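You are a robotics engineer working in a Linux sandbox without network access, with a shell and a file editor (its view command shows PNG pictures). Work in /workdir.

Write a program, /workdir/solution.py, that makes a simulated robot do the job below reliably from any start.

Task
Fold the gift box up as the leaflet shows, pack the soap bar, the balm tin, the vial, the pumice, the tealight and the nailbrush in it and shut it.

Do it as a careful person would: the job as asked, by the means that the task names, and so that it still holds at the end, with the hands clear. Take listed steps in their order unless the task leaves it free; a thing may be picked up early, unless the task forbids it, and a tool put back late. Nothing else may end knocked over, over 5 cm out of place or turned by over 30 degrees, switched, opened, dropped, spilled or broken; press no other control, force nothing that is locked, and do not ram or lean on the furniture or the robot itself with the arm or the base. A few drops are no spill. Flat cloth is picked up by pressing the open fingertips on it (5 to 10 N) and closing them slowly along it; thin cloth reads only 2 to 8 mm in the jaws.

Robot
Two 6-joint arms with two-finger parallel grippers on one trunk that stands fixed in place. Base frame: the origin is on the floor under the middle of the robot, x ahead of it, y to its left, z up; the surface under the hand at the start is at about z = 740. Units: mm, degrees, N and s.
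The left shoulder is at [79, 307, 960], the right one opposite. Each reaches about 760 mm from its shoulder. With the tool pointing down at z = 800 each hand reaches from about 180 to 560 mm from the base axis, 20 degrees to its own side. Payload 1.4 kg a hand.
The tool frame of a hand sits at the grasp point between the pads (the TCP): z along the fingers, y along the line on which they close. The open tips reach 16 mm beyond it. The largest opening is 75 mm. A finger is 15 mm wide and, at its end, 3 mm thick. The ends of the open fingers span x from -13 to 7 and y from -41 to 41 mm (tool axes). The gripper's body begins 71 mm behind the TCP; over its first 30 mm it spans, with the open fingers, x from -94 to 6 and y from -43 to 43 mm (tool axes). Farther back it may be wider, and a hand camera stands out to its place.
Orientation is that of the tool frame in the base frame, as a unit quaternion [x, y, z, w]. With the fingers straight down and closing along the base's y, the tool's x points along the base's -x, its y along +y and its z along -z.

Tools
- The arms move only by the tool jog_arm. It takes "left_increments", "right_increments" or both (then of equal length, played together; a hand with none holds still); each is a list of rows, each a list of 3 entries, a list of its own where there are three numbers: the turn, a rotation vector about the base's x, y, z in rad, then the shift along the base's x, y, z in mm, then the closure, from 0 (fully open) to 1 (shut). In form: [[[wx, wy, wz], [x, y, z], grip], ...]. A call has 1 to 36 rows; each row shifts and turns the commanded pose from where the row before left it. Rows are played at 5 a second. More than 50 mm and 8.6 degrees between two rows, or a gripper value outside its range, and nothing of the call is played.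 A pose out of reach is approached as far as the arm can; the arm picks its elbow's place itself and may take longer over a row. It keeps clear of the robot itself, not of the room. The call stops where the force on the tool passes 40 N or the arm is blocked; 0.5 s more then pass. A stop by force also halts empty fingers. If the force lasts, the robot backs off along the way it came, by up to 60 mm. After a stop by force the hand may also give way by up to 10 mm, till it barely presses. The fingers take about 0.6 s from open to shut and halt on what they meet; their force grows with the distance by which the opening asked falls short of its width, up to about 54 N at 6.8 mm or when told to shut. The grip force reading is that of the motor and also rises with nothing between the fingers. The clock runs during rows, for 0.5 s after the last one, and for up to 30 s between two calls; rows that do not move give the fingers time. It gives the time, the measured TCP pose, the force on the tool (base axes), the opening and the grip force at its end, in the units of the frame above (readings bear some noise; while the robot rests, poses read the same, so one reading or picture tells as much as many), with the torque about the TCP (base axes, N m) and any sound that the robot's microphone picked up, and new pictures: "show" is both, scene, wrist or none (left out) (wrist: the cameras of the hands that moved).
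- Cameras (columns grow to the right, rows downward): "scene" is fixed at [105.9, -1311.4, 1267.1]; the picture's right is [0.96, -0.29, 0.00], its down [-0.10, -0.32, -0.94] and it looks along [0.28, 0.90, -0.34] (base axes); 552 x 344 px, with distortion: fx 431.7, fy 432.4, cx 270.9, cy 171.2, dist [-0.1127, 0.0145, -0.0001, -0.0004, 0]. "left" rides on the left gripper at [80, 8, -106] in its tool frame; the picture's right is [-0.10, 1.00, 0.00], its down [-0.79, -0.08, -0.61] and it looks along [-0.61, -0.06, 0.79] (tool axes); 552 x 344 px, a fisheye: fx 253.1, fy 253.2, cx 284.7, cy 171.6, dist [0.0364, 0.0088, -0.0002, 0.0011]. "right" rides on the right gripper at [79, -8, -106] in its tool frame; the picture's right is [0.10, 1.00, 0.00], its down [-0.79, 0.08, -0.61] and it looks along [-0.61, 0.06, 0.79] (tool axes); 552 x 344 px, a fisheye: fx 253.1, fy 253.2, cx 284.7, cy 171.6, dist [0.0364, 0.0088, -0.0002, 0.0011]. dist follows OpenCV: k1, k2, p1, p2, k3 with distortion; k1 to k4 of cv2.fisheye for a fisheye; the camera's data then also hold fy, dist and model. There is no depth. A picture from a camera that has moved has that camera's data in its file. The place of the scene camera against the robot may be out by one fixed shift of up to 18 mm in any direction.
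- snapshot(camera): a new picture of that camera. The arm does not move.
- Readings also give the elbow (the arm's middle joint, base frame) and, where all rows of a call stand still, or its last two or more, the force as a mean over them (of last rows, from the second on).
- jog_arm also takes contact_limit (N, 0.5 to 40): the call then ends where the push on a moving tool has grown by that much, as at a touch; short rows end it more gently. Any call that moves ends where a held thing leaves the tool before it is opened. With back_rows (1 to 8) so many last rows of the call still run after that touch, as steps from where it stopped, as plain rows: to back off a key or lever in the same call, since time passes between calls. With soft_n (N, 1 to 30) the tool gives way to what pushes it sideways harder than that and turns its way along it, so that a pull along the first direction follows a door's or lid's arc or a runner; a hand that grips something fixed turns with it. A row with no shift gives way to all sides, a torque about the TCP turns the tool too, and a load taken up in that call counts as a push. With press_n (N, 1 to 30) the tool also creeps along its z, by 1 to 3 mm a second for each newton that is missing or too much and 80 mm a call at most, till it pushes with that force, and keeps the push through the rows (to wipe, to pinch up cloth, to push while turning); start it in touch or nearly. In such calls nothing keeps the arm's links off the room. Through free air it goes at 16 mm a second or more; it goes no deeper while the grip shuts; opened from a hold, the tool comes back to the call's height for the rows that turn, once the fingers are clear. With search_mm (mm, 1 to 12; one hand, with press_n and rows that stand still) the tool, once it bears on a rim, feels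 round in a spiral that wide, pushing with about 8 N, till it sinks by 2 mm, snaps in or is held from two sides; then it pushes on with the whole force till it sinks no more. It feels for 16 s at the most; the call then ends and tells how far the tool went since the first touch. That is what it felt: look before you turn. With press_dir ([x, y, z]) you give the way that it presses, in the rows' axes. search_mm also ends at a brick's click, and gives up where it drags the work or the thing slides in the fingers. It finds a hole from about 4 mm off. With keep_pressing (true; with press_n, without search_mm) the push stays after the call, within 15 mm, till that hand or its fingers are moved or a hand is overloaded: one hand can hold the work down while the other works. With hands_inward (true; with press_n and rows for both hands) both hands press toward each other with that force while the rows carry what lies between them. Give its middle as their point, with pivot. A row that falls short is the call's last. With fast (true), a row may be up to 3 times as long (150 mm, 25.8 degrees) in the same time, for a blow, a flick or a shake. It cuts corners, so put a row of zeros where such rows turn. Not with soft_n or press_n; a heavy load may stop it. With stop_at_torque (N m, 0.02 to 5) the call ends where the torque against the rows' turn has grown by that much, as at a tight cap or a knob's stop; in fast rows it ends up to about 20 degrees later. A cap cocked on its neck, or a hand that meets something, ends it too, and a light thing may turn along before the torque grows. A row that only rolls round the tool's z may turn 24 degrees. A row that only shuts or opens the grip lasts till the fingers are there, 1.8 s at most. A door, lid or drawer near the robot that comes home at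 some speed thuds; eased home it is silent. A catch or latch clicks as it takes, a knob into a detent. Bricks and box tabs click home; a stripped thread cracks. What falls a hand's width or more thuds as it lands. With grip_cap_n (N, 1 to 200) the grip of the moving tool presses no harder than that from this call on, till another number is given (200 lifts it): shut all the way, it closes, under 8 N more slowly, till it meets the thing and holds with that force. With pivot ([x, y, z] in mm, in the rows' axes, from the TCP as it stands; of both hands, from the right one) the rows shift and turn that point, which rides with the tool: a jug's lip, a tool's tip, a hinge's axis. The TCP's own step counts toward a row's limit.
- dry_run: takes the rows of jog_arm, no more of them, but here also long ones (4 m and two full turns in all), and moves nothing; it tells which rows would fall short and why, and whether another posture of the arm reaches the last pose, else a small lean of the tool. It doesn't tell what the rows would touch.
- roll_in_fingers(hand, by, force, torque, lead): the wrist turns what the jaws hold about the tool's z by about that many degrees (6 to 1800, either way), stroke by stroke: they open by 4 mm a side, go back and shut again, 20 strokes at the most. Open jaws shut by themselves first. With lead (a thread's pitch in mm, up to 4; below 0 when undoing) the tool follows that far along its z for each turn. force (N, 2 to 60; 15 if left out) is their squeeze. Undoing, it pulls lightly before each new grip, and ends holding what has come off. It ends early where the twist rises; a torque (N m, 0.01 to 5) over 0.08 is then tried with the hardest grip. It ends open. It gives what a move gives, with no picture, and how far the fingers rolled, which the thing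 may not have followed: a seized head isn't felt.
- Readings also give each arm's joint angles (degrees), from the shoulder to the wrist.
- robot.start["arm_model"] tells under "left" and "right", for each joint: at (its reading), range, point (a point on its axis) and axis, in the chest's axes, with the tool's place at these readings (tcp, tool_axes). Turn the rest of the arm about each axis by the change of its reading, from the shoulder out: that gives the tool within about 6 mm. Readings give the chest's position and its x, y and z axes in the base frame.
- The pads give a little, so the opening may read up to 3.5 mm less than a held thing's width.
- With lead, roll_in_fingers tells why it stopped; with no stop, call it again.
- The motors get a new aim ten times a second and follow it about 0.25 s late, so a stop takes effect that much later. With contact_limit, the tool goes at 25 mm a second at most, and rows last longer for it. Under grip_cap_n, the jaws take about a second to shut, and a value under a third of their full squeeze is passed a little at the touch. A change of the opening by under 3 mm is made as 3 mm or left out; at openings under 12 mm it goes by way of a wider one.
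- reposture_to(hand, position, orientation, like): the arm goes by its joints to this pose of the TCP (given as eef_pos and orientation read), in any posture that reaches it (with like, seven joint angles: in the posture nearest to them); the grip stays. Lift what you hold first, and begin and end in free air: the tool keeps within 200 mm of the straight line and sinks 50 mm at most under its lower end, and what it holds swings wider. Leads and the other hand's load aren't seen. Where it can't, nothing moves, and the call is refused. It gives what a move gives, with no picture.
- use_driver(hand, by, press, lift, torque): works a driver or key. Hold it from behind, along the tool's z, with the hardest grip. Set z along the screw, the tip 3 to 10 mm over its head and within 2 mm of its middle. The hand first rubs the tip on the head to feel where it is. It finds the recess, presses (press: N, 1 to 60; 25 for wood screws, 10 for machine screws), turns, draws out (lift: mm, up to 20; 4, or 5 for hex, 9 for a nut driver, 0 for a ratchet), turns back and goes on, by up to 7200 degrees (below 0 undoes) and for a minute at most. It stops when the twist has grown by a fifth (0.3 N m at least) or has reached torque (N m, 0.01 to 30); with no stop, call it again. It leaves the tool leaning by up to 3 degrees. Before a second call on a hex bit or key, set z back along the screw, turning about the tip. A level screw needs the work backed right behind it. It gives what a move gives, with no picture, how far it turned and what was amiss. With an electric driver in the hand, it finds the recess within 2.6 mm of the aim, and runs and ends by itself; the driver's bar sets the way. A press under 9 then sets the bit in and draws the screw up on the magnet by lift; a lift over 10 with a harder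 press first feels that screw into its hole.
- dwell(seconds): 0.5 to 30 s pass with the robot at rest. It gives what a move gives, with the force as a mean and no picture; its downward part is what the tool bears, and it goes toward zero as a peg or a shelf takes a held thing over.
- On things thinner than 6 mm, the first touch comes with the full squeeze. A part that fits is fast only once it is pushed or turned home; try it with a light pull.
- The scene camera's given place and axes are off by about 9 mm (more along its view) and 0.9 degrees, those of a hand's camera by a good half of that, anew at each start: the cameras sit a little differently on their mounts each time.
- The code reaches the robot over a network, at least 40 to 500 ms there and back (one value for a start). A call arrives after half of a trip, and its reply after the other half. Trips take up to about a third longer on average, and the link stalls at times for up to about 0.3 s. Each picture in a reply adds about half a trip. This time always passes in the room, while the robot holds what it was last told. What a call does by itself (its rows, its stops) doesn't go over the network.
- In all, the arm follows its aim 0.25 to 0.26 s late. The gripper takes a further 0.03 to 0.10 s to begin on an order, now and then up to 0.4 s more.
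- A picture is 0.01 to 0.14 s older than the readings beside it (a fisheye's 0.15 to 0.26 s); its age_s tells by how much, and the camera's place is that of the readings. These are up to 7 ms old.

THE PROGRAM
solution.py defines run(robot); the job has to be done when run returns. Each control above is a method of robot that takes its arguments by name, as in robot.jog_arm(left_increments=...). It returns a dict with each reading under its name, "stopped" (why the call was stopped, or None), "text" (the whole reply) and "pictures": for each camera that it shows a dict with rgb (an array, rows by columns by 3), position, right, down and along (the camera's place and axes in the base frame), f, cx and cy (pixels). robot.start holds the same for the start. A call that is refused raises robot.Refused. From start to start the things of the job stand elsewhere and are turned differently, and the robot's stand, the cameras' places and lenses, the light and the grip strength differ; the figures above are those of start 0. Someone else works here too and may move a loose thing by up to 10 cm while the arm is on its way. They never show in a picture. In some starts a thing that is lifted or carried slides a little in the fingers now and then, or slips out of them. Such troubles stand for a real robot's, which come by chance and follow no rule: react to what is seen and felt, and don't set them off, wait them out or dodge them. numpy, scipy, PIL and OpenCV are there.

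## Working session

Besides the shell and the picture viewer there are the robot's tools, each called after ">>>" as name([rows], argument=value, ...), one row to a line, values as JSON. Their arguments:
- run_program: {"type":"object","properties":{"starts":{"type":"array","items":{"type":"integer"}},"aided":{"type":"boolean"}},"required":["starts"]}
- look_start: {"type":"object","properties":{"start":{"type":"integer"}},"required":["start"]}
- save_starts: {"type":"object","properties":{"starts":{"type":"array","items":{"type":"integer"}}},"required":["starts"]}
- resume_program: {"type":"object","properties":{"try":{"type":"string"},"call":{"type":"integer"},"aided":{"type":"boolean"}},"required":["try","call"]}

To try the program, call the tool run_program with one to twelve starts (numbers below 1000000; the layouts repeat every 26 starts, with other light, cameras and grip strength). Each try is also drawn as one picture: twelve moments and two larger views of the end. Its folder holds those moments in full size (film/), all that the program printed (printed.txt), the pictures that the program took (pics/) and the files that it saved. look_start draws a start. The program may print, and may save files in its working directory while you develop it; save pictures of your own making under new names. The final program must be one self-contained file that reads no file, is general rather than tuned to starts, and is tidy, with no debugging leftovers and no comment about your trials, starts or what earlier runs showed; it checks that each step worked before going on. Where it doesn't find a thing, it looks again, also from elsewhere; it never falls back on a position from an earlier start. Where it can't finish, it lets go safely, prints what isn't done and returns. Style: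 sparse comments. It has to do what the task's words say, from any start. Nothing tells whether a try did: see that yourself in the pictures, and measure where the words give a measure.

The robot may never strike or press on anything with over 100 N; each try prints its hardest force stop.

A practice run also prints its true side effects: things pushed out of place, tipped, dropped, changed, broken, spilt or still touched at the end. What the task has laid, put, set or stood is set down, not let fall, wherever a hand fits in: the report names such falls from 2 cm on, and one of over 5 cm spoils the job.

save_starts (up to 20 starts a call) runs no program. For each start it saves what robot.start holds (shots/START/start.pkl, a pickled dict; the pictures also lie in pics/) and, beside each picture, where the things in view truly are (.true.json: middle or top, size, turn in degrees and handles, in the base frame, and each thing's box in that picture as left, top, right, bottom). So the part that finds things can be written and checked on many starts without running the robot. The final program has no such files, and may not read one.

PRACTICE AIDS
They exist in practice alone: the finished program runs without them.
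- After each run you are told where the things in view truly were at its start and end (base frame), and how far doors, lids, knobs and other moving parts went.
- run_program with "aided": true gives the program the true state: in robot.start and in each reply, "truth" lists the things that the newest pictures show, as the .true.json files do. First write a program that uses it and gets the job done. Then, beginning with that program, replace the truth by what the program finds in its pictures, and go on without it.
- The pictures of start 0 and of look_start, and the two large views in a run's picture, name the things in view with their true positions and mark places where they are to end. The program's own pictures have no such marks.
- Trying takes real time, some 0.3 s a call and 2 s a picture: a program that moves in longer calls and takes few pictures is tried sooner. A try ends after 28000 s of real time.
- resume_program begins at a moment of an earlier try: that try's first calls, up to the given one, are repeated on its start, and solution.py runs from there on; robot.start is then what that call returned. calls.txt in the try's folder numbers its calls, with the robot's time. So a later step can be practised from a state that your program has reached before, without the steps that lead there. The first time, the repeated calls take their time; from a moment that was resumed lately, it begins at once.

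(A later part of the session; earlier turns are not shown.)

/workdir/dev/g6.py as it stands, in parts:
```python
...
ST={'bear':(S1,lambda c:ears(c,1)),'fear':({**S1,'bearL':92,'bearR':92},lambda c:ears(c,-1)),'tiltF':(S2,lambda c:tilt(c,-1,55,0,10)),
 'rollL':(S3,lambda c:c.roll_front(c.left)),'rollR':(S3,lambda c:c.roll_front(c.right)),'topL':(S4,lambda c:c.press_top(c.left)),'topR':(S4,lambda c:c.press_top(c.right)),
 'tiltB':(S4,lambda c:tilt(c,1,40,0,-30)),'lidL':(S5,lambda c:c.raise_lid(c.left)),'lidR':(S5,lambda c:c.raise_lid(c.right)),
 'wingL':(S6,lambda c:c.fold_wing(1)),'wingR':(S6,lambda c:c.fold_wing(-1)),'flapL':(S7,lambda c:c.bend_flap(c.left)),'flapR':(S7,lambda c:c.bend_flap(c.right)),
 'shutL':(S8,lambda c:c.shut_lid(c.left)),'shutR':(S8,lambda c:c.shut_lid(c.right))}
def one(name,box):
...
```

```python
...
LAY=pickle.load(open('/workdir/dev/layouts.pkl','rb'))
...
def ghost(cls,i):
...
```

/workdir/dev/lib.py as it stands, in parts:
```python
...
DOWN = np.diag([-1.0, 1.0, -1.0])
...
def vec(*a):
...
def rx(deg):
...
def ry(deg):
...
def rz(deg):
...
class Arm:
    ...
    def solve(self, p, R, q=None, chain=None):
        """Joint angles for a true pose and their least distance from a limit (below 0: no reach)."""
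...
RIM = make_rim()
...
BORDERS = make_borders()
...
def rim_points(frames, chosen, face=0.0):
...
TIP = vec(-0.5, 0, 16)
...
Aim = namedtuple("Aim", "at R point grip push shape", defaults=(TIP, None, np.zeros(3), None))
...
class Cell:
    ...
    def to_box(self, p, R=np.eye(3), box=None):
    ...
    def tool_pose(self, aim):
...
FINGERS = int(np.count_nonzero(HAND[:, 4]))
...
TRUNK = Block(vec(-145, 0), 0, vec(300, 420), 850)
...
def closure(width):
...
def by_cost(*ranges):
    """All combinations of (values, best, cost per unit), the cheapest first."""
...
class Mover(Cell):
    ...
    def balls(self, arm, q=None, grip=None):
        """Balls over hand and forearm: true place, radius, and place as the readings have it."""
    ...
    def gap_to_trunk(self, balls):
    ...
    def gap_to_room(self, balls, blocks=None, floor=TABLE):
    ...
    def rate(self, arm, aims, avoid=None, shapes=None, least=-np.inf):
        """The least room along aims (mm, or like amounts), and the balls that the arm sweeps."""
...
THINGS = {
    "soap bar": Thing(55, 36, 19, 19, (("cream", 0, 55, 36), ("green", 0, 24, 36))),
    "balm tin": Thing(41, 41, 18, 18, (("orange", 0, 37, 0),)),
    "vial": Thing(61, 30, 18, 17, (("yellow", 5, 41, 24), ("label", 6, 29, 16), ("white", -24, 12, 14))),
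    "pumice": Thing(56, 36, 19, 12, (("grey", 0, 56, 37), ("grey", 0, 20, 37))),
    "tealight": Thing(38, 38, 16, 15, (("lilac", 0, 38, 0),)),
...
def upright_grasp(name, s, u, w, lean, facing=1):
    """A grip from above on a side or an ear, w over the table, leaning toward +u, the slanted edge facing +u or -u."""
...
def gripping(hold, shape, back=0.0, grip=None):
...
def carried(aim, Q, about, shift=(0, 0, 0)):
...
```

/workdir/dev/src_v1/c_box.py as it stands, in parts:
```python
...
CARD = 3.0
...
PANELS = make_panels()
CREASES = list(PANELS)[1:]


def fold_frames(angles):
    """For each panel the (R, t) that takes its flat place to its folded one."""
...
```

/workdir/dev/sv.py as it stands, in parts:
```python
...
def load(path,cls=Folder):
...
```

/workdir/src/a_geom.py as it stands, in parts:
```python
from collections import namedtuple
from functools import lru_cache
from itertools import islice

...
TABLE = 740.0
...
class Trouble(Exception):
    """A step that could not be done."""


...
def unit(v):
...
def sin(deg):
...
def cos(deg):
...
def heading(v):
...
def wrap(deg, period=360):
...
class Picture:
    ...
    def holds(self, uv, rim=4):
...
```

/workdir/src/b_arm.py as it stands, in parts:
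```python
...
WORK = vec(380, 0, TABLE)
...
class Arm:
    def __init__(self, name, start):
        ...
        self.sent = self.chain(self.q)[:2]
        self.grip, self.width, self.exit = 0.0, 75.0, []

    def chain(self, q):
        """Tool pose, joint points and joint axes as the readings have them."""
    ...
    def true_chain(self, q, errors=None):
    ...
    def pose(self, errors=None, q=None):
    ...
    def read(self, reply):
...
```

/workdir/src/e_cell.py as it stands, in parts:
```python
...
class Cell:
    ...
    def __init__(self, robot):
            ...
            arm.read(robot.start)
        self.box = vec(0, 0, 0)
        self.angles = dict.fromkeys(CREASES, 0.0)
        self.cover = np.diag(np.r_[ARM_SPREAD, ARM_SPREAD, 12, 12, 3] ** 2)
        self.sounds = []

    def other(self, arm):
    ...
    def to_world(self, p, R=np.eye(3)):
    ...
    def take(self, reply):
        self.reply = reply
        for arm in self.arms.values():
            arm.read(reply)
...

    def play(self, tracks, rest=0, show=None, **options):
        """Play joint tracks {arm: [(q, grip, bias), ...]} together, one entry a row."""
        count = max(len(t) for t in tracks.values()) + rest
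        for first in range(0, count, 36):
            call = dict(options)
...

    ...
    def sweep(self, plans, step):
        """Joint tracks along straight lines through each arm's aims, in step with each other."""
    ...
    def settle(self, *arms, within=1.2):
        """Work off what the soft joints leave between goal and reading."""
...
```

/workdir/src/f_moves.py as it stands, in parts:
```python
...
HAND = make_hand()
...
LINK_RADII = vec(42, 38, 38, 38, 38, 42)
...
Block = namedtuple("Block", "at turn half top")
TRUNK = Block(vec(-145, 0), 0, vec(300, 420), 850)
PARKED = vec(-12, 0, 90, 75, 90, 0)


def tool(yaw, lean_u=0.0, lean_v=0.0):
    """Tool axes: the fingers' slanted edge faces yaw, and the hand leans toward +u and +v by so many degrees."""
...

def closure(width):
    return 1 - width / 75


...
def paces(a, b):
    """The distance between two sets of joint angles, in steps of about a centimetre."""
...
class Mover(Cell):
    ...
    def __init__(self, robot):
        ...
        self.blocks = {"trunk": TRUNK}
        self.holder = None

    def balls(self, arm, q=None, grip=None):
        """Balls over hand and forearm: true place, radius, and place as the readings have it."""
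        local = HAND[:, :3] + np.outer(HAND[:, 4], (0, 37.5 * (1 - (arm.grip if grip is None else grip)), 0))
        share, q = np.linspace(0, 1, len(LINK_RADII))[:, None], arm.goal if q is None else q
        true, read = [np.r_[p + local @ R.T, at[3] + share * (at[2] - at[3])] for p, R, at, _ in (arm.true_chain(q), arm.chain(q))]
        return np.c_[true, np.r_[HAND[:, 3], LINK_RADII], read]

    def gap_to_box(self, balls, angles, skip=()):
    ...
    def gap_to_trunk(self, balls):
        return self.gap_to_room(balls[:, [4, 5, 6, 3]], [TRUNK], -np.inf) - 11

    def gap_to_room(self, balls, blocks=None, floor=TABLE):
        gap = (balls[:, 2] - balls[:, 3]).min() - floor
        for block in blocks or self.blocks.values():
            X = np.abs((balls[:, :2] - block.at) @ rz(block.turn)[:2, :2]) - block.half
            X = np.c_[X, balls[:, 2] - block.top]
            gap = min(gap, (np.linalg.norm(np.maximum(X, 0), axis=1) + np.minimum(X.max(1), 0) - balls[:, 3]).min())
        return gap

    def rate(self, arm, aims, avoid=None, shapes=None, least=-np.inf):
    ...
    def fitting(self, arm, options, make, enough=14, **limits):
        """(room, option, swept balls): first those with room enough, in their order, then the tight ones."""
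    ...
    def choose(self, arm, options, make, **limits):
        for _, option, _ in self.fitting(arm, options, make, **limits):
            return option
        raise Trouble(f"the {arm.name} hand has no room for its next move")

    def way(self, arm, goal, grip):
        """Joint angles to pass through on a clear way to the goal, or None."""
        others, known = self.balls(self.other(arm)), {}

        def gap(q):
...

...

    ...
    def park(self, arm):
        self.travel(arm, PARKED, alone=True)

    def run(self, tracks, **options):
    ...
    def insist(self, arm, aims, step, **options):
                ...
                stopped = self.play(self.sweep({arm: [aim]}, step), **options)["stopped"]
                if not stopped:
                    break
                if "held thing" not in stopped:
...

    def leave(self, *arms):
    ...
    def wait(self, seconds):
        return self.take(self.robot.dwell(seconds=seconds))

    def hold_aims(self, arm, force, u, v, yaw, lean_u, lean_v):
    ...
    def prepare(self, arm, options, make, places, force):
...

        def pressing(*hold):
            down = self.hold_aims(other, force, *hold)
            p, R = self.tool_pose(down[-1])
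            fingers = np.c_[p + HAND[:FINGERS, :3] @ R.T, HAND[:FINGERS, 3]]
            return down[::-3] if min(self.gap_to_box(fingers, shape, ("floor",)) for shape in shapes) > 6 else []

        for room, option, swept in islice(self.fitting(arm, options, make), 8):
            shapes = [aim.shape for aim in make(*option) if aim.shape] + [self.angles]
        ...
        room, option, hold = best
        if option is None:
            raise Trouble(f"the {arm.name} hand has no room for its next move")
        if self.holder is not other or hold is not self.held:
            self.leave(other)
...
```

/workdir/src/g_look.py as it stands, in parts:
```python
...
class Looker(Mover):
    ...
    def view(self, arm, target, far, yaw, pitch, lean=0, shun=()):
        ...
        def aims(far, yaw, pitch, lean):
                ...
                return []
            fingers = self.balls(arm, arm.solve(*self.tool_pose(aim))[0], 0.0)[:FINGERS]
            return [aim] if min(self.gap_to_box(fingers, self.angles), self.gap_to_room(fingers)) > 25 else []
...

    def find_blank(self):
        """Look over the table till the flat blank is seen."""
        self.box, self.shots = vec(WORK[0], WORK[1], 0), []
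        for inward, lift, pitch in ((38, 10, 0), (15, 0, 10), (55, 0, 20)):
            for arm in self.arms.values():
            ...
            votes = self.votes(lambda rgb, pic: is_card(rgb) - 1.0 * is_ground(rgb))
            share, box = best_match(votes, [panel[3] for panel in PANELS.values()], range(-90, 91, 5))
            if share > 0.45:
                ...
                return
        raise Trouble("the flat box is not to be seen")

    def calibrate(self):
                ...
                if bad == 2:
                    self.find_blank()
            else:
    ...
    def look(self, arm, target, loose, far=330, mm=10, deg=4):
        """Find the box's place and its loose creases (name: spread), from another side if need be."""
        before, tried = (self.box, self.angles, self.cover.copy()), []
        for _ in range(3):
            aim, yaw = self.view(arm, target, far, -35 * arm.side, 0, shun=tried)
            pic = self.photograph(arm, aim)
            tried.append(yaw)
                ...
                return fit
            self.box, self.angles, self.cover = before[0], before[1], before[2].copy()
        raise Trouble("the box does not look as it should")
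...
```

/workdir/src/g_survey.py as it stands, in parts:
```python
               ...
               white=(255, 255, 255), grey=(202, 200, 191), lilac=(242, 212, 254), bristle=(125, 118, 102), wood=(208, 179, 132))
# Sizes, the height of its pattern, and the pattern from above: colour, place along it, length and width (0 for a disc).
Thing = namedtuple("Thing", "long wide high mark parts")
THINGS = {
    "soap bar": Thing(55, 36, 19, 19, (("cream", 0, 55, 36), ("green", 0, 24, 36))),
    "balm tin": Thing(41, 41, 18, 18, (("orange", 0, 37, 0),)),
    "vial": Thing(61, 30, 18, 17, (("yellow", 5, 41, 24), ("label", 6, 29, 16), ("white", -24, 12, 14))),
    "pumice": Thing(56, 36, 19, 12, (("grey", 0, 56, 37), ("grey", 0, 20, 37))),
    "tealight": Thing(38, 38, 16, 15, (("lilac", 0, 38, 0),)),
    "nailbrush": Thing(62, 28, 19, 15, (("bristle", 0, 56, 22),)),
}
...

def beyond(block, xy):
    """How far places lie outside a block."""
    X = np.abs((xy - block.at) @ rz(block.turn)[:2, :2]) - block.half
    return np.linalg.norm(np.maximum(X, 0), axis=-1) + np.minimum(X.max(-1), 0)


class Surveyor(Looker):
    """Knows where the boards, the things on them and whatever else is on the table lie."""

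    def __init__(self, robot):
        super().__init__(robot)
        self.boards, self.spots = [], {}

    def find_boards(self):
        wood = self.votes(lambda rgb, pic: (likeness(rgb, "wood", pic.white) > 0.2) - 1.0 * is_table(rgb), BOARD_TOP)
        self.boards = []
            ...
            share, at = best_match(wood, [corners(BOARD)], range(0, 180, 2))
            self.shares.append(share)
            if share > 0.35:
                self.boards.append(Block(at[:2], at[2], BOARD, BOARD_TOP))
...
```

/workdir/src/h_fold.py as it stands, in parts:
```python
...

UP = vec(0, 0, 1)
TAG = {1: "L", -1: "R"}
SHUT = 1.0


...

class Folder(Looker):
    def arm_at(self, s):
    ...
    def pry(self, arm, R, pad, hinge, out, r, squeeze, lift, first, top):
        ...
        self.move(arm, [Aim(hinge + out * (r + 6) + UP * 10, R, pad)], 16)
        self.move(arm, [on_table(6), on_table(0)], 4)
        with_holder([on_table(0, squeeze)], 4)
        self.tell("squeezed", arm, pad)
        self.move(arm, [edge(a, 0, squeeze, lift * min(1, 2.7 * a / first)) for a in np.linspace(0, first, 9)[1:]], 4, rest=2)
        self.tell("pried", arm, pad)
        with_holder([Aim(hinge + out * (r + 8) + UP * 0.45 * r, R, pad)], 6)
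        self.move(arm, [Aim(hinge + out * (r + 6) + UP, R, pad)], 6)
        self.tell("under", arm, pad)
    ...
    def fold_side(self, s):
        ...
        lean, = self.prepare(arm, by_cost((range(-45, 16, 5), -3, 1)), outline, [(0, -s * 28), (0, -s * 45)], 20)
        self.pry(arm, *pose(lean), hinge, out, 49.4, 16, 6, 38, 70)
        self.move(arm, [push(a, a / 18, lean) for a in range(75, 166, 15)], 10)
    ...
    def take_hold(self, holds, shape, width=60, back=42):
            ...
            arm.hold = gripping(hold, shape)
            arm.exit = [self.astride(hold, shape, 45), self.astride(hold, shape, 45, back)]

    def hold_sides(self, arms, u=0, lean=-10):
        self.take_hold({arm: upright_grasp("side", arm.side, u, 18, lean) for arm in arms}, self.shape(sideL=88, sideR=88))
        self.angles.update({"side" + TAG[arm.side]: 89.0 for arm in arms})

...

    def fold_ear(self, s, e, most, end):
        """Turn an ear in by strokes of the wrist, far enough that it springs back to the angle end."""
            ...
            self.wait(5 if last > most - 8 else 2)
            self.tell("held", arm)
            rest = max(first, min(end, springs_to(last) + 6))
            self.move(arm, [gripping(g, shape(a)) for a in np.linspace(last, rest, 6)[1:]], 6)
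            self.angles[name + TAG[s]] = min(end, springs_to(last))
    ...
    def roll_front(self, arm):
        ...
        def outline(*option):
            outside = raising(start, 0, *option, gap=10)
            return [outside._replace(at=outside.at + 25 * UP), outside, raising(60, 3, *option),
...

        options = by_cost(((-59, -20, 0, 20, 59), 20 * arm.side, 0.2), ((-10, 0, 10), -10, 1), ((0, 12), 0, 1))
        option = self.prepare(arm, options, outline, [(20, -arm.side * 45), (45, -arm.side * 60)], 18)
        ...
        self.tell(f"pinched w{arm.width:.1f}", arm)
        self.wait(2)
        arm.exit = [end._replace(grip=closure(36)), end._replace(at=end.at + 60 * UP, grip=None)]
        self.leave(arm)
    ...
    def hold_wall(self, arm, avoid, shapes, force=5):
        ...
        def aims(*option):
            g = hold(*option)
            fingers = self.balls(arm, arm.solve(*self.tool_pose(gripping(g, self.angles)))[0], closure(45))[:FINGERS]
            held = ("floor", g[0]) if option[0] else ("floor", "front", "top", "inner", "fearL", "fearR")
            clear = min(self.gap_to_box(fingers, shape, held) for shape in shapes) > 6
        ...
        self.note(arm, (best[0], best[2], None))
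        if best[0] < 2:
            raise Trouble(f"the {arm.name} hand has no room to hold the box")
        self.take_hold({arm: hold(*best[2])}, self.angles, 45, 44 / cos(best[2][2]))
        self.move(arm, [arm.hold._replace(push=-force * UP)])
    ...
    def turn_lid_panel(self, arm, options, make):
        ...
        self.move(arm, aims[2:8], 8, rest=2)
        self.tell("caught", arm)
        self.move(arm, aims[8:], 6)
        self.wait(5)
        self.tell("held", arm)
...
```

```bash
cd /workdir/dev && cat > g7.py <<'E'
from g6 import *
def room(c,e,top,u,lean,facing):
    r=[]
    for arm in (c.left,c.right):
        h=gripping(upright_grasp('side',arm.side,u,18,lean,facing),c.angles); q=None
        for k in np.linspace(0,top,5):
            q,f=arm.solve(*c.tool_pose(carried(h,ry(e*k),vec(e*76.6,0,1.5))),q); b=c.balls(arm,q,1.0); r.append(min(2.5*f,c.gap_to_room(b[FINGERS:]),2+c.gap_to_trunk(b)))
    return min(r)
c=ghost(Folder,0); c.blocks={'trunk':TRUNK}; c.angles.update(S2)
for x in (345,360):
  for y in (0,-60,-110):
    c.box=vec(x,y,0); out=[]
    for top in (55,65,75,85):
        b=max((min(20,room(c,-1,top,u,l,f))-0.01*u-.01*abs(l),u,l,f) for u in (0,15,30,45) for l in (0,10,20,30,40) for f in (1,-1)); out.append(f'{top}:{b[0]:.0f}{b[1:]}')
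    print(x,y,*out)
for f in (28,35,41,47):
    ST['rollR'][0]['front']=f
    print(f,[[one(n,(x,y,0)) for x in (340,350,360,370)] for n,y in (('rollR',0),('rollR',-110),('rollL',-110))])
E
python g7.py
```

```text
345 0 55:20(0, 30, 1) 65:19(45, 20, 1) 75:1(45, 20, 1) 85:-13(30, 30, 1)
345 -60 55:20(30, 20, 1) 65:10(30, 20, 1) 75:1(45, 20, 1) 85:-26(45, 20, 1)
345 -110 55:18(45, 10, 1) 65:-3(15, 20, 1) 75:-27(45, 10, 1) 85:-54(45, 10, 1)
360 0 55:20(15, 20, 1) 65:19(45, 20, 1) 75:1(45, 20, 1) 85:-25(30, 30, 1)
360 -60 55:20(15, 20, 1) 65:9(30, 20, 1) 75:-14(30, 20, 1) 85:-41(30, 20, 1)
360 -110 55:19(45, 10, 1) 65:-3(45, 10, 1) 75:-27(45, 10, 1) 85:-54(45, 10, 1)
28 [[' -', ' -', ' -', ' 5'], [' -', ' -', ' -', ' 5'], [' -', ' -', ' -', ' 5']]
35 [[' -', ' -', ' -', '11'], [' -', ' -', ' -', '11'], [' -', ' -', ' -', '11']]
41 [[' -', ' -', '10', '11'], [' -', ' -', '10', '11'], [' -', ' -', '10', '11']]
47 [[' -', ' 9', '12', '11'], [' -', ' 9', '15', '11'], [' -', ' 9', '11', '11']]
```

```bash
cd /workdir/dev && cat > g8.py <<'E'
from g6 import *
def axes(h,lean,tilt): return rz(h)@ry(-lean)@rx(tilt)@DOWN
for i in range(26):
    c=ghost(Folder,i); c.box=vec(345,np.clip(LAY[i]['box'][1]*0.3,-60,60),0); c.angles.update(S8); out=[]
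    for n,it in LAY[i]['items'].items():
        arm=c.left if it[1]>0 else c.right; th=THINGS[n]; b=c.blocks.pop(n); at=c.to_box(vec(*it[:2],758))[0]; res=[]
        hs=[[it[2]+k for k in (0,180)],[it[2]+k for k in (90,270)]] if th.long>th.wide else [range(-90,91,30)]
        for H in hs:
            ok=None
            for lean,tilt in by_cost(((0,10,20,30,40),15,1),((-12,-6,0,6,12),0,3)):
                if any(c.rate(arm,[Aim(at+(0,0,z),axes(h,lean,tilt),TIP-(0,0,7),closure(60)) for z in (0,75)],least=8)[0]>=8 for h in H): ok=(int(lean),int(tilt)); break
            res.append(ok)
        c.blocks[n]=b
        if res[0] is None or res[0][1] or res[0][0]>20: out.append(f'{n[:4]} r{np.linalg.norm(it[:2]-arm.points[0][:2]):.0f} {res}')
    print(i,' | '.join(out))
E
python g8.py
```

```text
0 soap r597 [None, (30, 0)]
1 vial r487 [(30, 0), (20, -6)]
2 
3 
4 
5 
6 soap r576 [(40, 6), (30, 0)] | pumi r545 [(30, 0), (20, 0)]
7 
8 
9 vial r492 [(30, 0), (30, -6)]
10 
11 
12 
13 soap r620 [None, (40, 0)] | pumi r594 [(30, 12), (30, 0)]
14 
15 
16 
17 
18 
19 
20 nail r537 [(30, 0), (20, 0)]
21 soap r576 [(40, 6), (30, 0)] | pumi r566 [(10, -12), (30, 0)]
22 vial r570 [(20, -12), (30, 0)]
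23 
24 
25 vial r550 [(20, -6), (20, 0)] | pumi r530 [(10, -6), (20, 0)]
```

```bash
cd /workdir && cp -r src dev/src_v2 && python - <<'E'
def sub(p,*pairs):
    s=open(p).read()
    for a,b in pairs:
        assert s.count(a)==1,(p,a,s.count(a))
        s=s.replace(a,b)
    open(p,'w').write(s)
sub('src/a_geom.py',('from functools import lru_cache','from copy import copy\nfrom functools import lru_cache, partial'),
 ('''    """A step that could not be done."""
''','''    """A step that could not be done."""
'''))
sub('src/b_arm.py',('''        self.grip, self.width, self.exit = 0.0, 75.0, []
''','''        self.grip, self.width, self.exit, self.hold, self.load = 0.0, 75.0, [], None, np.zeros((0, 4))
'''))
sub('src/c_box.py',('''CREASES = list(PANELS)[1:]
''','''CREASES = list(PANELS)[1:]
FLAT = dict.fromkeys(CREASES, 0.0)
'''))
sub('src/e_cell.py',('self.angles = dict.fromkeys(CREASES, 0.0)','self.angles = dict(FLAT)'),('self.sounds = []','self.clicks = 0'),
 ('''        self.reply = reply
        for arm''','''        self.clicks += str(reply.get("heard")).count("click")
        self.reply = reply
        for arm'''),
 ('''        count = max(len(t) for t in tracks.values()) + rest
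''','''        if self.robot is None:
            for arm, track in tracks.items():
                arm.goal, arm.grip, arm.bias = track[-1] if track else (arm.goal, arm.grip, arm.bias)
                arm.q = arm.goal
            return {"stopped": None}
        count = max(len(t) for t in tracks.values()) + rest
'''))
sub('src/f_moves.py',
 ('''def closure(width):''','''def beyond(block, xy):
    """How far places lie outside a block."""
    X = np.abs((xy - block.at) @ rz(block.turn)[:2, :2]) - block.half
    return np.linalg.norm(np.maximum(X, 0), axis=-1) + np.minimum(X.max(-1), 0)


def gap_to_blocks(balls, blocks):
    gap = np.inf
    for block in blocks:
        out, over = beyond(block, balls[:, :2]), balls[:, 2] - block.top
        gap = min(gap, (np.hypot(np.maximum(out, 0), np.maximum(over, 0)) + np.minimum(np.maximum(out, over), 0) - balls[:, 3]).min())
    return gap


def closure(width):'''),
 ('''        self.holder = None

''','''        self.holder = self.held = self.pressing = None
        self.room = np.inf

    def rehearse(self, step, box):
        """The least room that a step would have with the box at a place; nothing moves."""
        twin = copy(self)
        twin.arms = {name: copy(arm) for name, arm in self.arms.items()}
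        twin.left, twin.right = twin.arms.values()
        twin.robot, twin.holder, twin.box, twin.angles, twin.room = None, None, box, dict(self.angles), np.inf
        for arm in twin.arms.values():
            arm.goal, arm.exit = PARKED, []
        try:
            step(twin)
        except Trouble:
            return -np.inf
        return twin.room

    def need(self, arm, room):
        self.room = min(self.room, room)
        if room < 2:
            raise Trouble(f"the {arm.name} hand has no room for its next move")

    def expect(self, arm, low, high, what):
        if self.robot and not low <= arm.width <= high:
            raise Trouble(f"the {arm.name} hand does not feel {what} between its fingers")

'''),
 ('''        share, q = np.linspace(0, 1, len(LINK_RADII))[:, None], arm.goal if q is None else q
''','''        local = np.r_[local, arm.load[:, :3]]
        share, q = np.linspace(0, 1, len(LINK_RADII))[:, None], arm.goal if q is None else q
'''),('np.r_[HAND[:, 3], LINK_RADII], read]','np.r_[HAND[:, 3], arm.load[:, 3], LINK_RADII], read]'),
 ('''        return self.gap_to_room(balls[:, [4, 5, 6, 3]], [TRUNK], -np.inf) - 11

    def gap_to_room(self, balls, blocks=None, floor=TABLE):
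        gap = (balls[:, 2] - balls[:, 3]).min() - floor
        for block in blocks or self.blocks.values():
            X = np.abs((balls[:, :2] - block.at) @ rz(block.turn)[:2, :2]) - block.half
            X = np.c_[X, balls[:, 2] - block.top]
            gap = min(gap, (np.linalg.norm(np.maximum(X, 0), axis=1) + np.minimum(X.max(1), 0) - balls[:, 3]).min())
        return gap
''','''        return gap_to_blocks(balls[:, [4, 5, 6, 3]], [TRUNK]) - 11

    def gap_to_room(self, balls):
        low = (balls[:, 2] - balls[:, 3]).min()
        return min(low - TABLE, gap_to_blocks(balls, [block for block in self.blocks.values() if block.top > low - 30]))

    def fingers(self, aim, grip=None):
        """The balls over the fingers alone, at an aim."""
        p, R = self.tool_pose(aim)
        local = HAND[:FINGERS, :3] + np.outer(HAND[:FINGERS, 4], (0, 37.5 * (1 - (aim.grip if grip is None else grip)), 0))
        return np.c_[p + local @ R.T, HAND[:FINGERS, 3]]
'''),
 ('''        for _, option, _ in self.fitting(arm, options, make, **limits):
            return option
        raise Trouble(f"the {arm.name} hand has no room for its next move")
''','''        room, option, _ = next(self.fitting(arm, options, make, **limits), (0, None, None))
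        self.need(arm, room)
        return option
'''),
 ('''        others, known = self.balls(self.other(arm)), {}
''','''        if self.robot is None:
            return [goal]
        others, known = self.balls(self.other(arm)), {}
'''),
 ('''        self.travel(arm, PARKED, alone=True)
''','''        if arm.exit or paces(arm.goal, PARKED) > 2:
            self.travel(arm, PARKED, alone=True)
'''),
 ('''        return self.take(self.robot.dwell(seconds=seconds))
''','''        if self.robot:
            self.take(self.robot.dwell(seconds=seconds))

    def back_off(self):
        """After trouble: loosen the grips and draw both hands up and away from whatever they touch."""
        self.holder = None
        for arm in self.arms.values():
            p, R = self.to_box(*arm.true_chain(arm.goal)[:2])
            grip = min(arm.grip, max(0, closure(arm.width + 16)))
            arm.exit, arm.hold, arm.load = [], None, arm.load[:0]
            for shift in (0, 0, 0), 30 * unit(UP - R[:, 2]), 75 * unit(UP - R[:, 2]):
                if self.gap_to_box(self.balls(arm), self.angles) < 25 or p[2] < 70:
                    try:
                        self.play(self.sweep({arm: [Aim(p + shift, R, np.zeros(3), grip)]}, 8), rest=2, grip_cap_n=200)
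                    except Trouble:
                        break
'''),
 ('''            p, R = self.tool_pose(down[-1])
            fingers = np.c_[p + HAND[:FINGERS, :3] @ R.T, HAND[:FINGERS, 3]]
''','''            fingers = self.fingers(down[-1], SHUT)
'''),
 ('''        if option is None:
            raise Trouble(f"the {arm.name} hand has no room for its next move")
''','''        self.need(arm, room)
'''),
 ('PARKED = vec(-12, 0, 90, 75, 90, 0)\n','PARKED = vec(-12, 0, 90, 75, 90, 0)\nUP = vec(0, 0, 1)\nSHUT = 1.0\n'),
 ('''            if not stopped:
''' if False else '''        for room, option, swept in islice''','''        for room, option, swept in islice'''))
sub('src/g_look.py',
 ('fingers = self.balls(arm, arm.solve(*self.tool_pose(aim))[0], 0.0)[:FINGERS]','fingers = self.fingers(aim)'),
 ('''    def find_blank(self):
        """Look over the table till the flat blank is seen."""
        self.box, self.shots = vec(WORK[0], WORK[1], 0), []
''','''    def find_box(self):
        """Look over the table till the box is seen."""
        self.shots, frames = [], fold_frames(self.angles)
        outlines = [(flat @ frames[name][0].T + frames[name][1])[:, :2] for name, flat in BORDERS.items()]
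'''),('best_match(votes, [panel[3] for panel in PANELS.values()], range(-90, 91, 5))','best_match(votes, outlines, range(-90, 91, 5))'),
 ('"the flat box is not to be seen"','"the box is not to be seen"'),('self.find_blank()','self.find_box()'),
 ('''        before, tried = (self.box, self.angles, self.cover.copy()), []
        for _ in range(3):
            aim, yaw = self.view(arm, target, far, -35 * arm.side, 0, shun=tried)
''','''        if not self.other(arm).exit:
            self.park(self.other(arm))
        tried = []
        for attempt in range(5):
            if attempt == 3:
                self.find_box()
                self.park(self.other(arm))
                tried, mm, deg = [], 20, 6
            before = self.box, self.angles, self.cover.copy()
            aim, yaw = self.view(arm, target, far, -35 * arm.side, 0, shun=tried)
'''),('before[0], before[1], before[2].copy()','before'))
sub('src/e_cell.py',('self.box = vec(0, 0, 0)','self.box = WORK * (1, 1, 0)'))
s=open('src/g_survey.py').read()
a=s.index('def beyond(block'); b=s.index('class Surveyor'); s=s[:a]+s[b:]
s=s.replace('            self.shares.append(share)\n','')
s=s.replace('''# Sizes, the height of its pattern, and the pattern from above: colour, place along it, length and width (0 for a disc).
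Thing = namedtuple("Thing", "long wide high mark parts")''','''# Sizes, the height of its pattern, the least match that counts, and the pattern's parts: colour, place, length, width (0: a disc).
Thing = namedtuple("Thing", "long wide high mark least parts")''')
for a,b in (('19, 19, ((','19, 19, 0.3, (('),('18, 18, ((','18, 18, 0.28, (('),('18, 17, ((','18, 17, 0.27, (('),('19, 12, ((','19, 12, 0.5, (('),('16, 15, ((','16, 15, 0.45, (('),('19, 15, ((','19, 15, 0.4, ((')): s=s.replace(a,b)
s+='''
    def in_tray(self, at, margin=0):
        return (np.abs(self.to_box(at)[0][:2] - (2, 0)) < vec(72, 103) - margin).all()

    def spot_things(self, arm, pic, middle, reach):
        """Note the things that a picture shows near a place, and name them."""
        camera, found = arm.camera(), {}
        for name, thing in THINGS.items():
            spot = spot_thing(name, pic, camera, vec(*middle[:2], TABLE + 5), reach)
            around = square(spot.at[:2], 44, 4)
            rgb = from_above(pic, camera, around, BOARD_TOP)[0][np.linalg.norm(around - spot.at[:2], axis=-1) > 36]
            wood = (likeness(rgb, "wood", pic.white) > 0.2).mean() > 0.3
            height = TABLE + CARD if self.in_tray(spot.at) else BOARD_TOP if wood else TABLE
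            found[name] = spot_thing(name, pic, camera, vec(*spot.at[:2], height), 8)
        seen = []
        for name in sorted(found, key=lambda n: -found[n].score / THINGS[n].least):
            spot, thing = found[name], THINGS[name]
            if spot.score > thing.least and all(np.linalg.norm(spot.at - found[n].at) > 25 for n in seen):
                seen.append(name)
                self.set_spot(name, spot)
        self.spotted(arm, pic, found, seen)
        return seen

    def spotted(self, *a):
        pass

    def set_spot(self, name, spot):
        thing, self.spots[name] = THINGS[name], spot
        self.blocks[name] = Block(spot.at[:2], spot.turn, vec(thing.long, thing.wide) / 2, spot.at[2] + thing.high)

    def nearest_arm(self, at):
        return self.left if at[1] > self.box[1] / 2 else self.right

    def look_for_things(self, arm, place, far, reach, shun=()):
        if self.in_tray(place, -60):
            self.park(self.other(arm))
        aim, yaw = self.view(arm, self.to_box(vec(*place[:2], BOARD_TOP + 10))[0], far, 0, 0, shun=shun)
        return self.spot_things(arm, self.photograph(arm, aim), place, reach), yaw

    def search(self, names, near):
        """Look for things near a place first, then over the box, then all over the table, with either camera."""
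        places = sorted((vec(x, y, TABLE) for x in (300, 450, 600) for y in range(-525, 526, 150)), key=lambda p: np.linalg.norm(p[:2] - near[:2]))
        looks = [(self.nearest_arm(p), p) for p in [near, *places[:4], self.to_world(np.zeros(3))[0], *places[4:]]]
        looks.insert(3, (self.other(looks[0][0]), near))
        for arm, place in looks:
            try:
                names = set(names) - set(self.look_for_things(arm, place, 290, 150)[0])
            except Trouble:
                continue
            if not names:
                return
        raise Trouble("not to be found: " + ", ".join(sorted(names)))

    def survey(self):
        self.blocks["unknown"] = Block(WORK[:2], 0, vec(900, 900), TABLE + 30)
        self.find_box()
        self.calibrate()
        self.find_boards()
        for board in self.boards:
            self.look_for_things(self.nearest_arm(board.at), vec(*board.at, TABLE), 290, 130)
        missing = [name for name in THINGS if name not in self.spots]
        if missing:
            bare = min(self.boards or [TRUNK], key=lambda b: sum(beyond(b, spot.at[:2]) < 0 for spot in self.spots.values()))
            self.search(missing, vec(*bare.at, TABLE))
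        del self.blocks["unknown"]
        self.blocks.update(enumerate(self.boards + self.find_clutter()))
'''
open('src/g_survey.py','w').write(s)

sub('src/h_fold.py',('''UP = vec(0, 0, 1)
TAG = {1: "L", -1: "R"}
SHUT = 1.0
''','''TAG = {1: "L", -1: "R"}
'''),('class Folder(Looker)','class Folder(Surveyor)'),
 ('''        self.move(arm, [on_table(6), on_table(0)], 4)
        with_holder([on_table(0, squeeze)], 4)
        self.tell("squeezed", arm, pad)
        self.move(arm, [edge(a, 0, squeeze, lift * min(1, 2.7 * a / first)) for a in np.linspace(0, first, 9)[1:]], 4, rest=2)
        self.tell("pried", arm, pad)
        with_holder([Aim(hinge + out * (r + 8) + UP * 0.45 * r, R, pad)], 6)
''','''        if first:
            self.move(arm, [on_table(6), on_table(0)], 4)
            with_holder([on_table(0, squeeze)], 4)
            self.tell("squeezed", arm, pad)
            self.move(arm, [edge(a, 0, squeeze, lift * min(1, 2.7 * a / first)) for a in np.linspace(0, first, 9)[1:]], 4, rest=2)
            self.tell("pried", arm, pad)
            with_holder([Aim(hinge + out * (r + 8) + UP * 0.45 * r, R, pad)], 6)
'''),('49.4, 16, 6, 38, 70)','49.4, 16, 6, 38 * (self.angles[name] < 20), 70)'),
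 ('''            arm.exit = [self.astride(hold, shape, 45), self.astride(hold, shape, 45, back)]
''','''            arm.exit = [self.astride(hold, shape, 45), self.astride(hold, shape, 45, back)]
        for arm, hold in holds.items():
            self.tell("hold " + hold[0], arm)
            self.expect(arm, 0.8, 13, "the card")
'''),
 ('''            self.tell("held", arm)
            rest = max''','''            self.tell("held", arm)
            self.expect(arm, 0.8, 6, "the ear")
            rest = max'''),
 ('''            fingers = self.balls(arm, arm.solve(*self.tool_pose(gripping(g, self.angles)))[0], closure(45))[:FINGERS]
''','''            fingers = self.fingers(gripping(g, self.angles), closure(45))
'''),
 ('''        if best[0] < 2:
            raise Trouble(f"the {arm.name} hand has no room to hold the box")
''','''        self.need(arm, best[0])
'''),
 ('''        self.tell("caught", arm)
''','''        self.tell("caught", arm)
        self.expect(arm, 0.8, 6, "the card")
'''),
 ('''        self.wait(2)
        arm.exit = [end''','''        self.expect(arm, 5.5, 12, "the doubled wall")
        self.wait(2)
        arm.exit = [end'''),
 ('((-10, 0, 10), -10, 1), ((0, 12), 0, 1))','((-10, 0, 10, 15), -10, 1), ((0, 12), 0, 1))'),
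 ('outside = raising(start, 0, *option, gap=10)','outside = raising(start, 0, *option, gap=8)'))
s=open('src/h_fold.py').read()
a=s.index('    def hold_sides('); b=s.index('    def fold_ear(')
s=s[:a]+'''    def hold_sides(self, arms, options, moves=lambda: ()):
        """Grip each arm's own side by the first option (u, lean, ...) that lets it carry the box through moves(...)."""
        shape = self.shape(sideL=88, sideR=88)

        def room(arm, u, lean, *rest):
            hold = upright_grasp("side", arm.side, u, 18, lean)
            aim = gripping(hold, shape, grip=SHUT)
            aims = [self.astride(hold, shape, 60, 42), aim] + [carried(aim, *move)._replace(shape=FLAT) for move in moves(*rest)]
            ears = self.gap_to_box(self.fingers(aim, closure(45)), shape, ("floor", hold[0]))
            return min(12, ears + 2, self.rate(arm, aims, least=2)[0])

        best = -np.inf, None
        for option in options:
            best = max(best, (min(room(arm, *option) for arm in arms), option), key=lambda b: b[0])
            if best[0] >= 12:
                break
        self.note(arms[0], (max(best[0], -99), best[1], None))
        self.need(arms[0], best[0])
        self.leave(*arms)
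        self.take_hold({arm: upright_grasp("side", arm.side, best[1][0], 18, best[1][1]) for arm in arms}, shape)
        self.angles.update({"side" + TAG[arm.side]: 89.0 for arm in arms})
        return best[1][2:]

    def box_gap(self, box):
        """How far the box at a place keeps from all else on the table."""
        P = rim_points(fold_frames(self.angles), RIM[::2])[0] @ rz(box[2]).T + (*box[:2], TABLE)
        balls = np.c_[P, np.zeros(len(P))]
        lying = [block for block in self.blocks.values() if block is not TRUNK and not self.in_tray(vec(*block.at, TABLE))]
        return min(gap_to_blocks(balls, lying), gap_to_blocks(balls[P[:, 2] > TABLE + 10], [TRUNK]), P[:, 0].min() - 110)

    def box_way(self, goal):
        """Places to slide the box through to a goal, or None."""
        least = min(5, self.box_gap(self.box) - 1)
        for *shift, part in by_cost(((-30, -15, 0), 0, 1), ((-30, -15, 0, 15, 30), 0, 1), ((0, 0.5, 1), 0.5, 20)):
            via = np.r_[(self.box + goal)[:2] / 2 + shift, self.box[2] + part * (goal - self.box)[2]]
            way = [*np.linspace(self.box, via, 5)[1:], *np.linspace(via, goal, 5)[1:]]
            if all(self.box_gap(box) > least for box in way):
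                return way

    def slide_box(self, way):
        moves = [(rz(box[2] - self.box[2]), np.zeros(3), self.to_box(vec(*box[:2], TABLE))[0]) for box in way]
        arms = list(self.arms.values())
        self.hold_sides(arms, by_cost(((-20, 0), 0, 0.5), ((-40, -25, -10, 5), -10, 1)), lambda: moves[1::2])
        self.together({arm: [carried(arm.hold, *move) for move in moves] for arm in arms}, 8, rest=2)
        self.box = way[-1]
        self.settle(*arms)
        self.leave(*arms)

    def make_room(self, x, steps, enough, slack):
        """Slide the box toward x ahead, in the middle, till one of the steps has room; gives that step and whether the box moved."""
        def cost(box):
            return np.linalg.norm((box - (x, 0, 0)) * (1, 0.4, 2))

        grid = by_cost((x + np.arange(-40, 41, 5), x, 1), (range(-180, 181, 10), 0, 0.4), (range(-20, 21, 5), 0, 2))
        free = (box for box in grid if self.box_gap(box) > 6 and self.box_way(box))
        first, tried, best = next(free, self.box), [], (-np.inf, None, None)
        for box in chain([self.box] if cost(self.box) < cost(first) + slack else [], [first], free, [self.box]):
            if len(tried) < 12 and all(np.abs((box - other) / (9, 25, 4)).max() > 1 for other in tried) or box is self.box:
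                tried.append(box)
                for step in steps:
                    best = max(best, (self.rehearse(step, box), box, step), key=lambda b: b[0])
                    self.tell(f"rehearsed {box} {best[0]:.0f}")
                    if best[0] >= enough:
                        break
            if best[0] >= enough or len(tried) >= 12:
                break
        room, box, step = best
        if step is None:
            raise Trouble("there is no place on the table where the hands have room")
        moved = box is not self.box
        if moved:
            self.slide_box(self.box_way(box))
        return step, moved

    def tilt(self, e):
        """With both sides in the hands, rock the tray over its front (e = -1) or back crease, so the table bends that wall."""
        def move(a, ahead):
            return ry(e * a), vec(e * 76.6, 0, CARD / 2), vec(ahead * min(1, a / 30), 0, 0)

        if e < 0:
            options = by_cost(((-15, 0, 15), 0, 0.2), ((0, 10, 20), 10, 0.3), ((50, 55, 60, 65), 65, 2), ((0, 20, 40), 0, 0.1))
        else:
            options = by_cost(((-15, 0, 15), 0, 0.2), ((-45, -35, -25), -30, 0.3), ((32, 36, 40, 44), 42, 2), ((0,), 0, 0))
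        arms = list(self.arms.values())
        top, ahead = self.hold_sides(arms, options, lambda top, ahead: [move(a, ahead) for a in np.linspace(0, top, 4)[1:]])
        angles = np.linspace(0, top, 7)
        self.together({arm: [carried(arm.hold, *move(a, ahead))._replace(push=-1.5 * UP) for a in angles[1:]] for arm in arms}, 5)
        self.wait(5)
        self.tell("tilted", self.right)
        self.together({arm: [carried(arm.hold, *move(a, ahead)) for a in angles[-2::-1]] for arm in arms}, 6, rest=2)
        self.angles["front" if e < 0 else "back"] = springs_to(top)
        self.leave(*arms)

'''+s[b:]
open('src/h_fold.py','w').write(s)
sub('src/a_geom.py',('import islice','import chain, islice'))
E
cat > src/i_pack.py <<'E'


# ---------------------------------------------------------------- packing

# The things go in two behind each other, in three files across the box.
FILES = {56: ("vial", "balm tin"), 0: ("soap bar", "pumice"), -56: ("nailbrush", "tealight")}
LOAD = vec(*[(x, 0, 8, 20) for x in (-16, 0, 16)])


def around(thing, at, heading, lean, tilt, width):
    """The fingers either side of a thing that rests at a place, their slanted edge facing the heading."""
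    R = rz(heading) @ ry(-lean) @ rx(tilt) @ DOWN
    deep = 2 + 7 * cos(lean) + 7.5 * abs(sin(lean)) + thing.wide / 2 * abs(sin(tilt))
    return Aim(at, R, TIP - (0, 0, 7) - deep * R[2], closure(min(75, width)))


def raised(aim, mm, **changes):
    return aim._replace(at=aim.at + mm * UP, **changes)


class Packer(Folder):
    def __init__(self, robot):
        super().__init__(robot)
        self.packed = {}

    def slots(self, name):
        """The free places for a thing in the box."""
        v, pair = next((v, pair) for v, pair in FILES.items() if name in pair)
        long, mate = THINGS[name].long, pair[1 - pair.index(name)]
        gap = (134 - long - THINGS[mate].long) / 3
        rows = [vec(-64 + gap + long / 2, v, CARD), vec(70 - gap - long / 2, v, CARD)]
        if mate in self.packed:
            return [max(rows, key=lambda slot: abs(slot[0] - self.packed[mate][0]))]
        return rows[::-1]

    def finger_room(self, aim, name):
        fingers = self.fingers(aim)
        others = [block for key, block in self.blocks.items() if key != name and block.top > BOARD_TOP]
        return min(gap_to_blocks(fingers, others), self.gap_to_box(fingers, self.angles, ("floor",)))

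    def plan_carry(self, arm, name, goals, ways):
        """Aims to take a thing across (way 0) or along (90) and to set it down at a goal (place, headings), with the room they have."""
        thing, spot = THINGS[name], self.spots[name]
        at, turn = self.to_box(spot.at)[0], spot.turn - self.box[2]
        headings = [turn + way + flip for way in ways for flip in (0, 180)] if thing.long > thing.wide else range(-150, 181, 30)
        best = 1, None, None

        def room(aim, lift):
            return min(self.finger_room(aim, name) + 4, self.rate(arm, [aim, raised(aim, lift)], least=2)[0])

        for lean, tilt in by_cost(((0, 10, 20, 30, 40), 14, 1), ((-8, 0, 8), 0, 3)):
            takes = [around(thing, at, h, lean, tilt, 24 + (thing.wide if abs(sin(h - turn)) < 0.5 else thing.long)) for h in headings]
            take_room, take = max(((min(16, room(aim, 80)), aim) for aim in takes), key=lambda r: r[0])
            if take_room <= best[0]:
                continue
            width = 75 * (1 - take.grip) - 16
            for change in (0, -8, 8):
                puts = [around(thing, place, h, lean + change, tilt, width)._replace(point=take.point) for place, turns in goals for h in turns]
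                put_room, put = max(((min(12, room(aim, 85)), aim) for aim in puts), key=lambda r: r[0])
                best = max(best, (min(take_room, put_room) - abs(change) / 4, take, put), key=lambda b: b[0])
            if best[0] >= 8:
                break
        return best

    def carry(self, arm, name, take, put):
        thing, width = THINGS[name], 75 * (1 - put.grip) - 8
        self.travel(arm, raised(take, 70), rest=2)
        before = self.spots[name]
        if name not in self.spot_things(arm, self.photograph(arm), before.at, 60):
            return
        shift = rz(-self.box[2]) @ (self.spots[name].at - before.at)
        if np.linalg.norm(shift) > 15 or thing.long > thing.wide and abs(wrap(self.spots[name].turn - before.turn, 180)) > 10:
            return
        take = take._replace(at=take.at + shift)
        self.move(arm, [raised(take, 28)], 14, rest=1)
        self.settle(arm)
        self.move(arm, [take], 6, rest=1)
        self.tell("around " + name, arm, take.point)
        self.move(arm, [take._replace(grip=SHUT)], rest=6, grip_cap_n=14)
        self.tell("gripped", arm, take.point)
        self.expect(arm, width - 7, width + 4, "the " + name)
        del self.blocks[name]
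        try:
            self.move(arm, [raised(take, 80, grip=SHUT)], 12)
            arm.load = LOAD
            self.travel(arm, raised(put, 85, grip=SHUT))
            arm.load = LOAD[:0]
            self.expect(arm, width - 7, width + 4, "the " + name)
            self.move(arm, [raised(put, 30, grip=SHUT)], 10, rest=1)
            self.settle(arm)
            self.insist(arm, [put._replace(grip=SHUT, push=-1.5 * UP)], 5, rest=2)
            self.tell("down", arm, take.point)
        finally:
            p, R = arm.pose()
            self.spots[name] = before._replace(at=vec(*(p + R @ take.point)[:2], TABLE))
        self.move(arm, [put], rest=3, grip_cap_n=200)
        self.move(arm, [raised(put, 28)], 6)
        self.move(arm, [raised(put, 85)], 16)

    def lies_well(self, name):
        """Whether a thing is in the tray and leaves room for the flap and the wings."""
        thing, spot = THINGS[name], self.spots[name]
        at, R = self.to_box(spot.at, rz(spot.turn))
        half = np.abs(R[:2, :2]) @ (thing.long, thing.wide) / 2 if thing.long > thing.wide else thing.wide / 2
        return (at[:2] - half > (-63, -95)).all() and (at[:2] + half < (76, 95)).all()

    def look_in_box(self, arm):
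        self.look(arm, vec(15, 0, 15), {"back": 6, "lid": 6}, 270)
        return self.spot_things(arm, self.shots[-1].pic, self.to_world(np.zeros(3))[0], 100)

    def pack(self, name):
        spot = self.spots[name]
        arm = self.nearest_arm(spot.at)
        self.park(self.other(arm))
        if name not in self.look_for_things(arm, spot.at, 230, 120)[0]:
            self.search([name], spot.at)
            return
        round_one = THINGS[name].long == THINGS[name].wide
        room, take, put = self.plan_carry(arm, name, [(slot, (0, -25, 25) if round_one else (0,)) for slot in self.slots(name)], (0,))
        inside = take is not None
        if not inside:
            near = [vec(*(board.at + rz(board.turn)[:2, 0] * k), BOARD_TOP) for board in self.boards for k in (-80, -40, 0, 40, 80)]
            near = [p for p in near if all(np.linalg.norm(p - s.at) > 70 for s in self.spots.values())]
            near = sorted(near, key=lambda p: np.linalg.norm(p[:2] - (400, 280 * arm.side)))[:2]
            goals = [(self.to_box(p)[0], heading(p - arm.points[0]) - self.box[2] + vec(0, -30, 30)) for p in near]
            room, take, put = self.plan_carry(arm, name, goals, (0, 90)) if goals else (0, None, None)
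        self.note(arm, (room, put and put.at, None))
        self.need(arm, room)
        self.carry(arm, name, take, put)
        if inside and self.in_tray(self.spots[name].at) and name in self.look_in_box(arm) and self.lies_well(name):
            self.packed[name] = put.at
E
cat > src/j_job.py <<'E'


# ---------------------------------------------------------------- the job


class Job(Packer):
    def repeat(self, act, done, look=None, tries=4):
        """Act and look till the step is done."""
        trouble = Trouble("it did not come out as it should")
        for _ in range(tries):
            try:
                act()
                failed = False
            except Trouble as error:
                trouble, failed = error, True
                self.tell("TROUBLE " + str(error))
                self.back_off()
            if look:
                look()
            if done(failed):
                return
        raise trouble

    def near_first(self):
        return (1, -1) if self.box[1] > 0 else (-1, 1)

    def look_at_tray(self, arm=None, **loose):
        arm = arm or self.arm_at(self.near_first()[0])
        self.look(arm, vec(0, 0, 15), {"sideL": 6, "sideR": 6, **loose} if self.angles["front"] < 70 else loose, 300)

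    def look_at_lid(self, arm=None, **loose):
        self.look(arm or self.arm_at(self.near_first()[0]), vec(70, 0, 50), {"back": 8, "lid": 8, **loose}, 310)

    def where_room(self, x, steps, look, enough=7, slack=25):
        step, moved = self.make_room(x, steps, enough, slack)
        if moved:
            look()
        step(self)

    def with_either(self, method):
        return [lambda job, s=s: method(job, job.arm_at(s)) for s in self.near_first()]

    def raise_sides(self):
        self.look(self.right, vec(0, 0, 0), {}, 300)
        for s in (-1, 1):
            name = "side" + TAG[s]
            self.repeat(partial(self.fold_side, s), lambda failed: self.angles[name] > 78,
                        lambda: (self.leave(self.left, self.right), self.look(self.arm_at(s), vec(0, s * 30, 0), {name: 45}, 300)))

    def fold_ears(self):
        def fold(job, s, e):
            job.hold_still(job.arm_at(-s))
            job.fold_ear(s, e, *((154, 94) if e > 0 else (148, 85)))

        for e, x in ((1, 350), (-1, 375)):
            for s in (-1, 1):
                self.repeat(partial(self.where_room, x, [partial(fold, s=s, e=e)], self.look_at_tray, 2, 15), lambda failed: not failed,
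                            partial(self.look_at_tray, self.arm_at(s)))

    def hold_still(self, arm):
        if not arm.exit:
            self.hold_sides([arm], by_cost(((0,), 0, 0), ((-25, -10, 5), -10, 1)))

    def fold_front(self):
        self.repeat(partial(self.where_room, 385, [partial(Job.tilt, e=-1)], self.look_at_tray, 7, 10), lambda failed: self.angles["front"] > 16,
                    partial(self.look_at_tray, front=15))
        self.mark("bent")
        self.repeat(partial(self.where_room, 385, self.with_either(Job.roll_front), partial(self.look_at_tray, front=5)), lambda failed: not failed,
                    lambda: (self.leave(self.left, self.right), self.look_at_tray(front=25)))
        self.mark("rolled")
        self.repeat(lambda: self.press_top(self.arm_at(self.near_first()[0])), lambda failed: self.clicks, self.look_at_tray, 3)

    def raise_back(self):
        self.repeat(partial(self.where_room, 360, [partial(Job.tilt, e=1)], self.look_at_tray, 7, 40), lambda failed: self.angles["back"] > 9,
                    partial(self.look_at_lid, back=12, lid=3))
        self.mark("tipped")
        self.repeat(partial(self.where_room, 340, self.with_either(Job.raise_lid), self.look_at_lid, 6, 10),
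                    lambda failed: self.angles["back"] + self.angles["lid"] > 42, partial(self.look_at_lid, back=20))

    def fold_lid(self):
        for s in (-1, 1):
            name = "wing" + TAG[s]
            self.repeat(partial(self.where_room, 340, [partial(Job.fold_wing, s=s)], self.look_at_lid, 5), lambda failed: self.angles[name] > 70,
                        partial(self.look_at_lid, self.arm_at(s), **{name: 25}))
        self.mark("wings")
        self.repeat(partial(self.where_room, 340, self.with_either(Job.bend_flap), self.look_at_lid), lambda failed: not failed,
                    lambda: (self.leave(self.left, self.right), self.look_at_lid(flap=20)))

    def pack_all(self):
        for name in sorted(THINGS, key=lambda n: (self.spots[n].at[1] > 0, self.spots[n].at[0])):
            self.repeat(partial(self.pack, name), lambda failed: name in self.packed, tries=7)

    def shut(self):
        self.repeat(partial(self.where_room, 340, self.with_either(Job.shut_lid), self.look_at_lid, 4),
                    lambda failed: self.angles["back"] + self.angles["lid"] > 174, partial(self.look_at_lid, back=20, lid=40))

    def mark(self, name):
        pass


STEPS = (("find the box and the things", Job.survey), ("fold up the sides", Job.raise_sides), ("fold in the ears", Job.fold_ears),
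         ("fold up and roll over the front wall", Job.fold_front), ("fold up the back wall", Job.raise_back),
         ("fold the wings and the flap", Job.fold_lid), ("pack the things", Job.pack_all), ("shut the lid", Job.shut))
E
python dev/build.py dev/e10.py && python -c "
import sys; sys.path.insert(0,'dev'); import lib"
```

```text
(no output)
```

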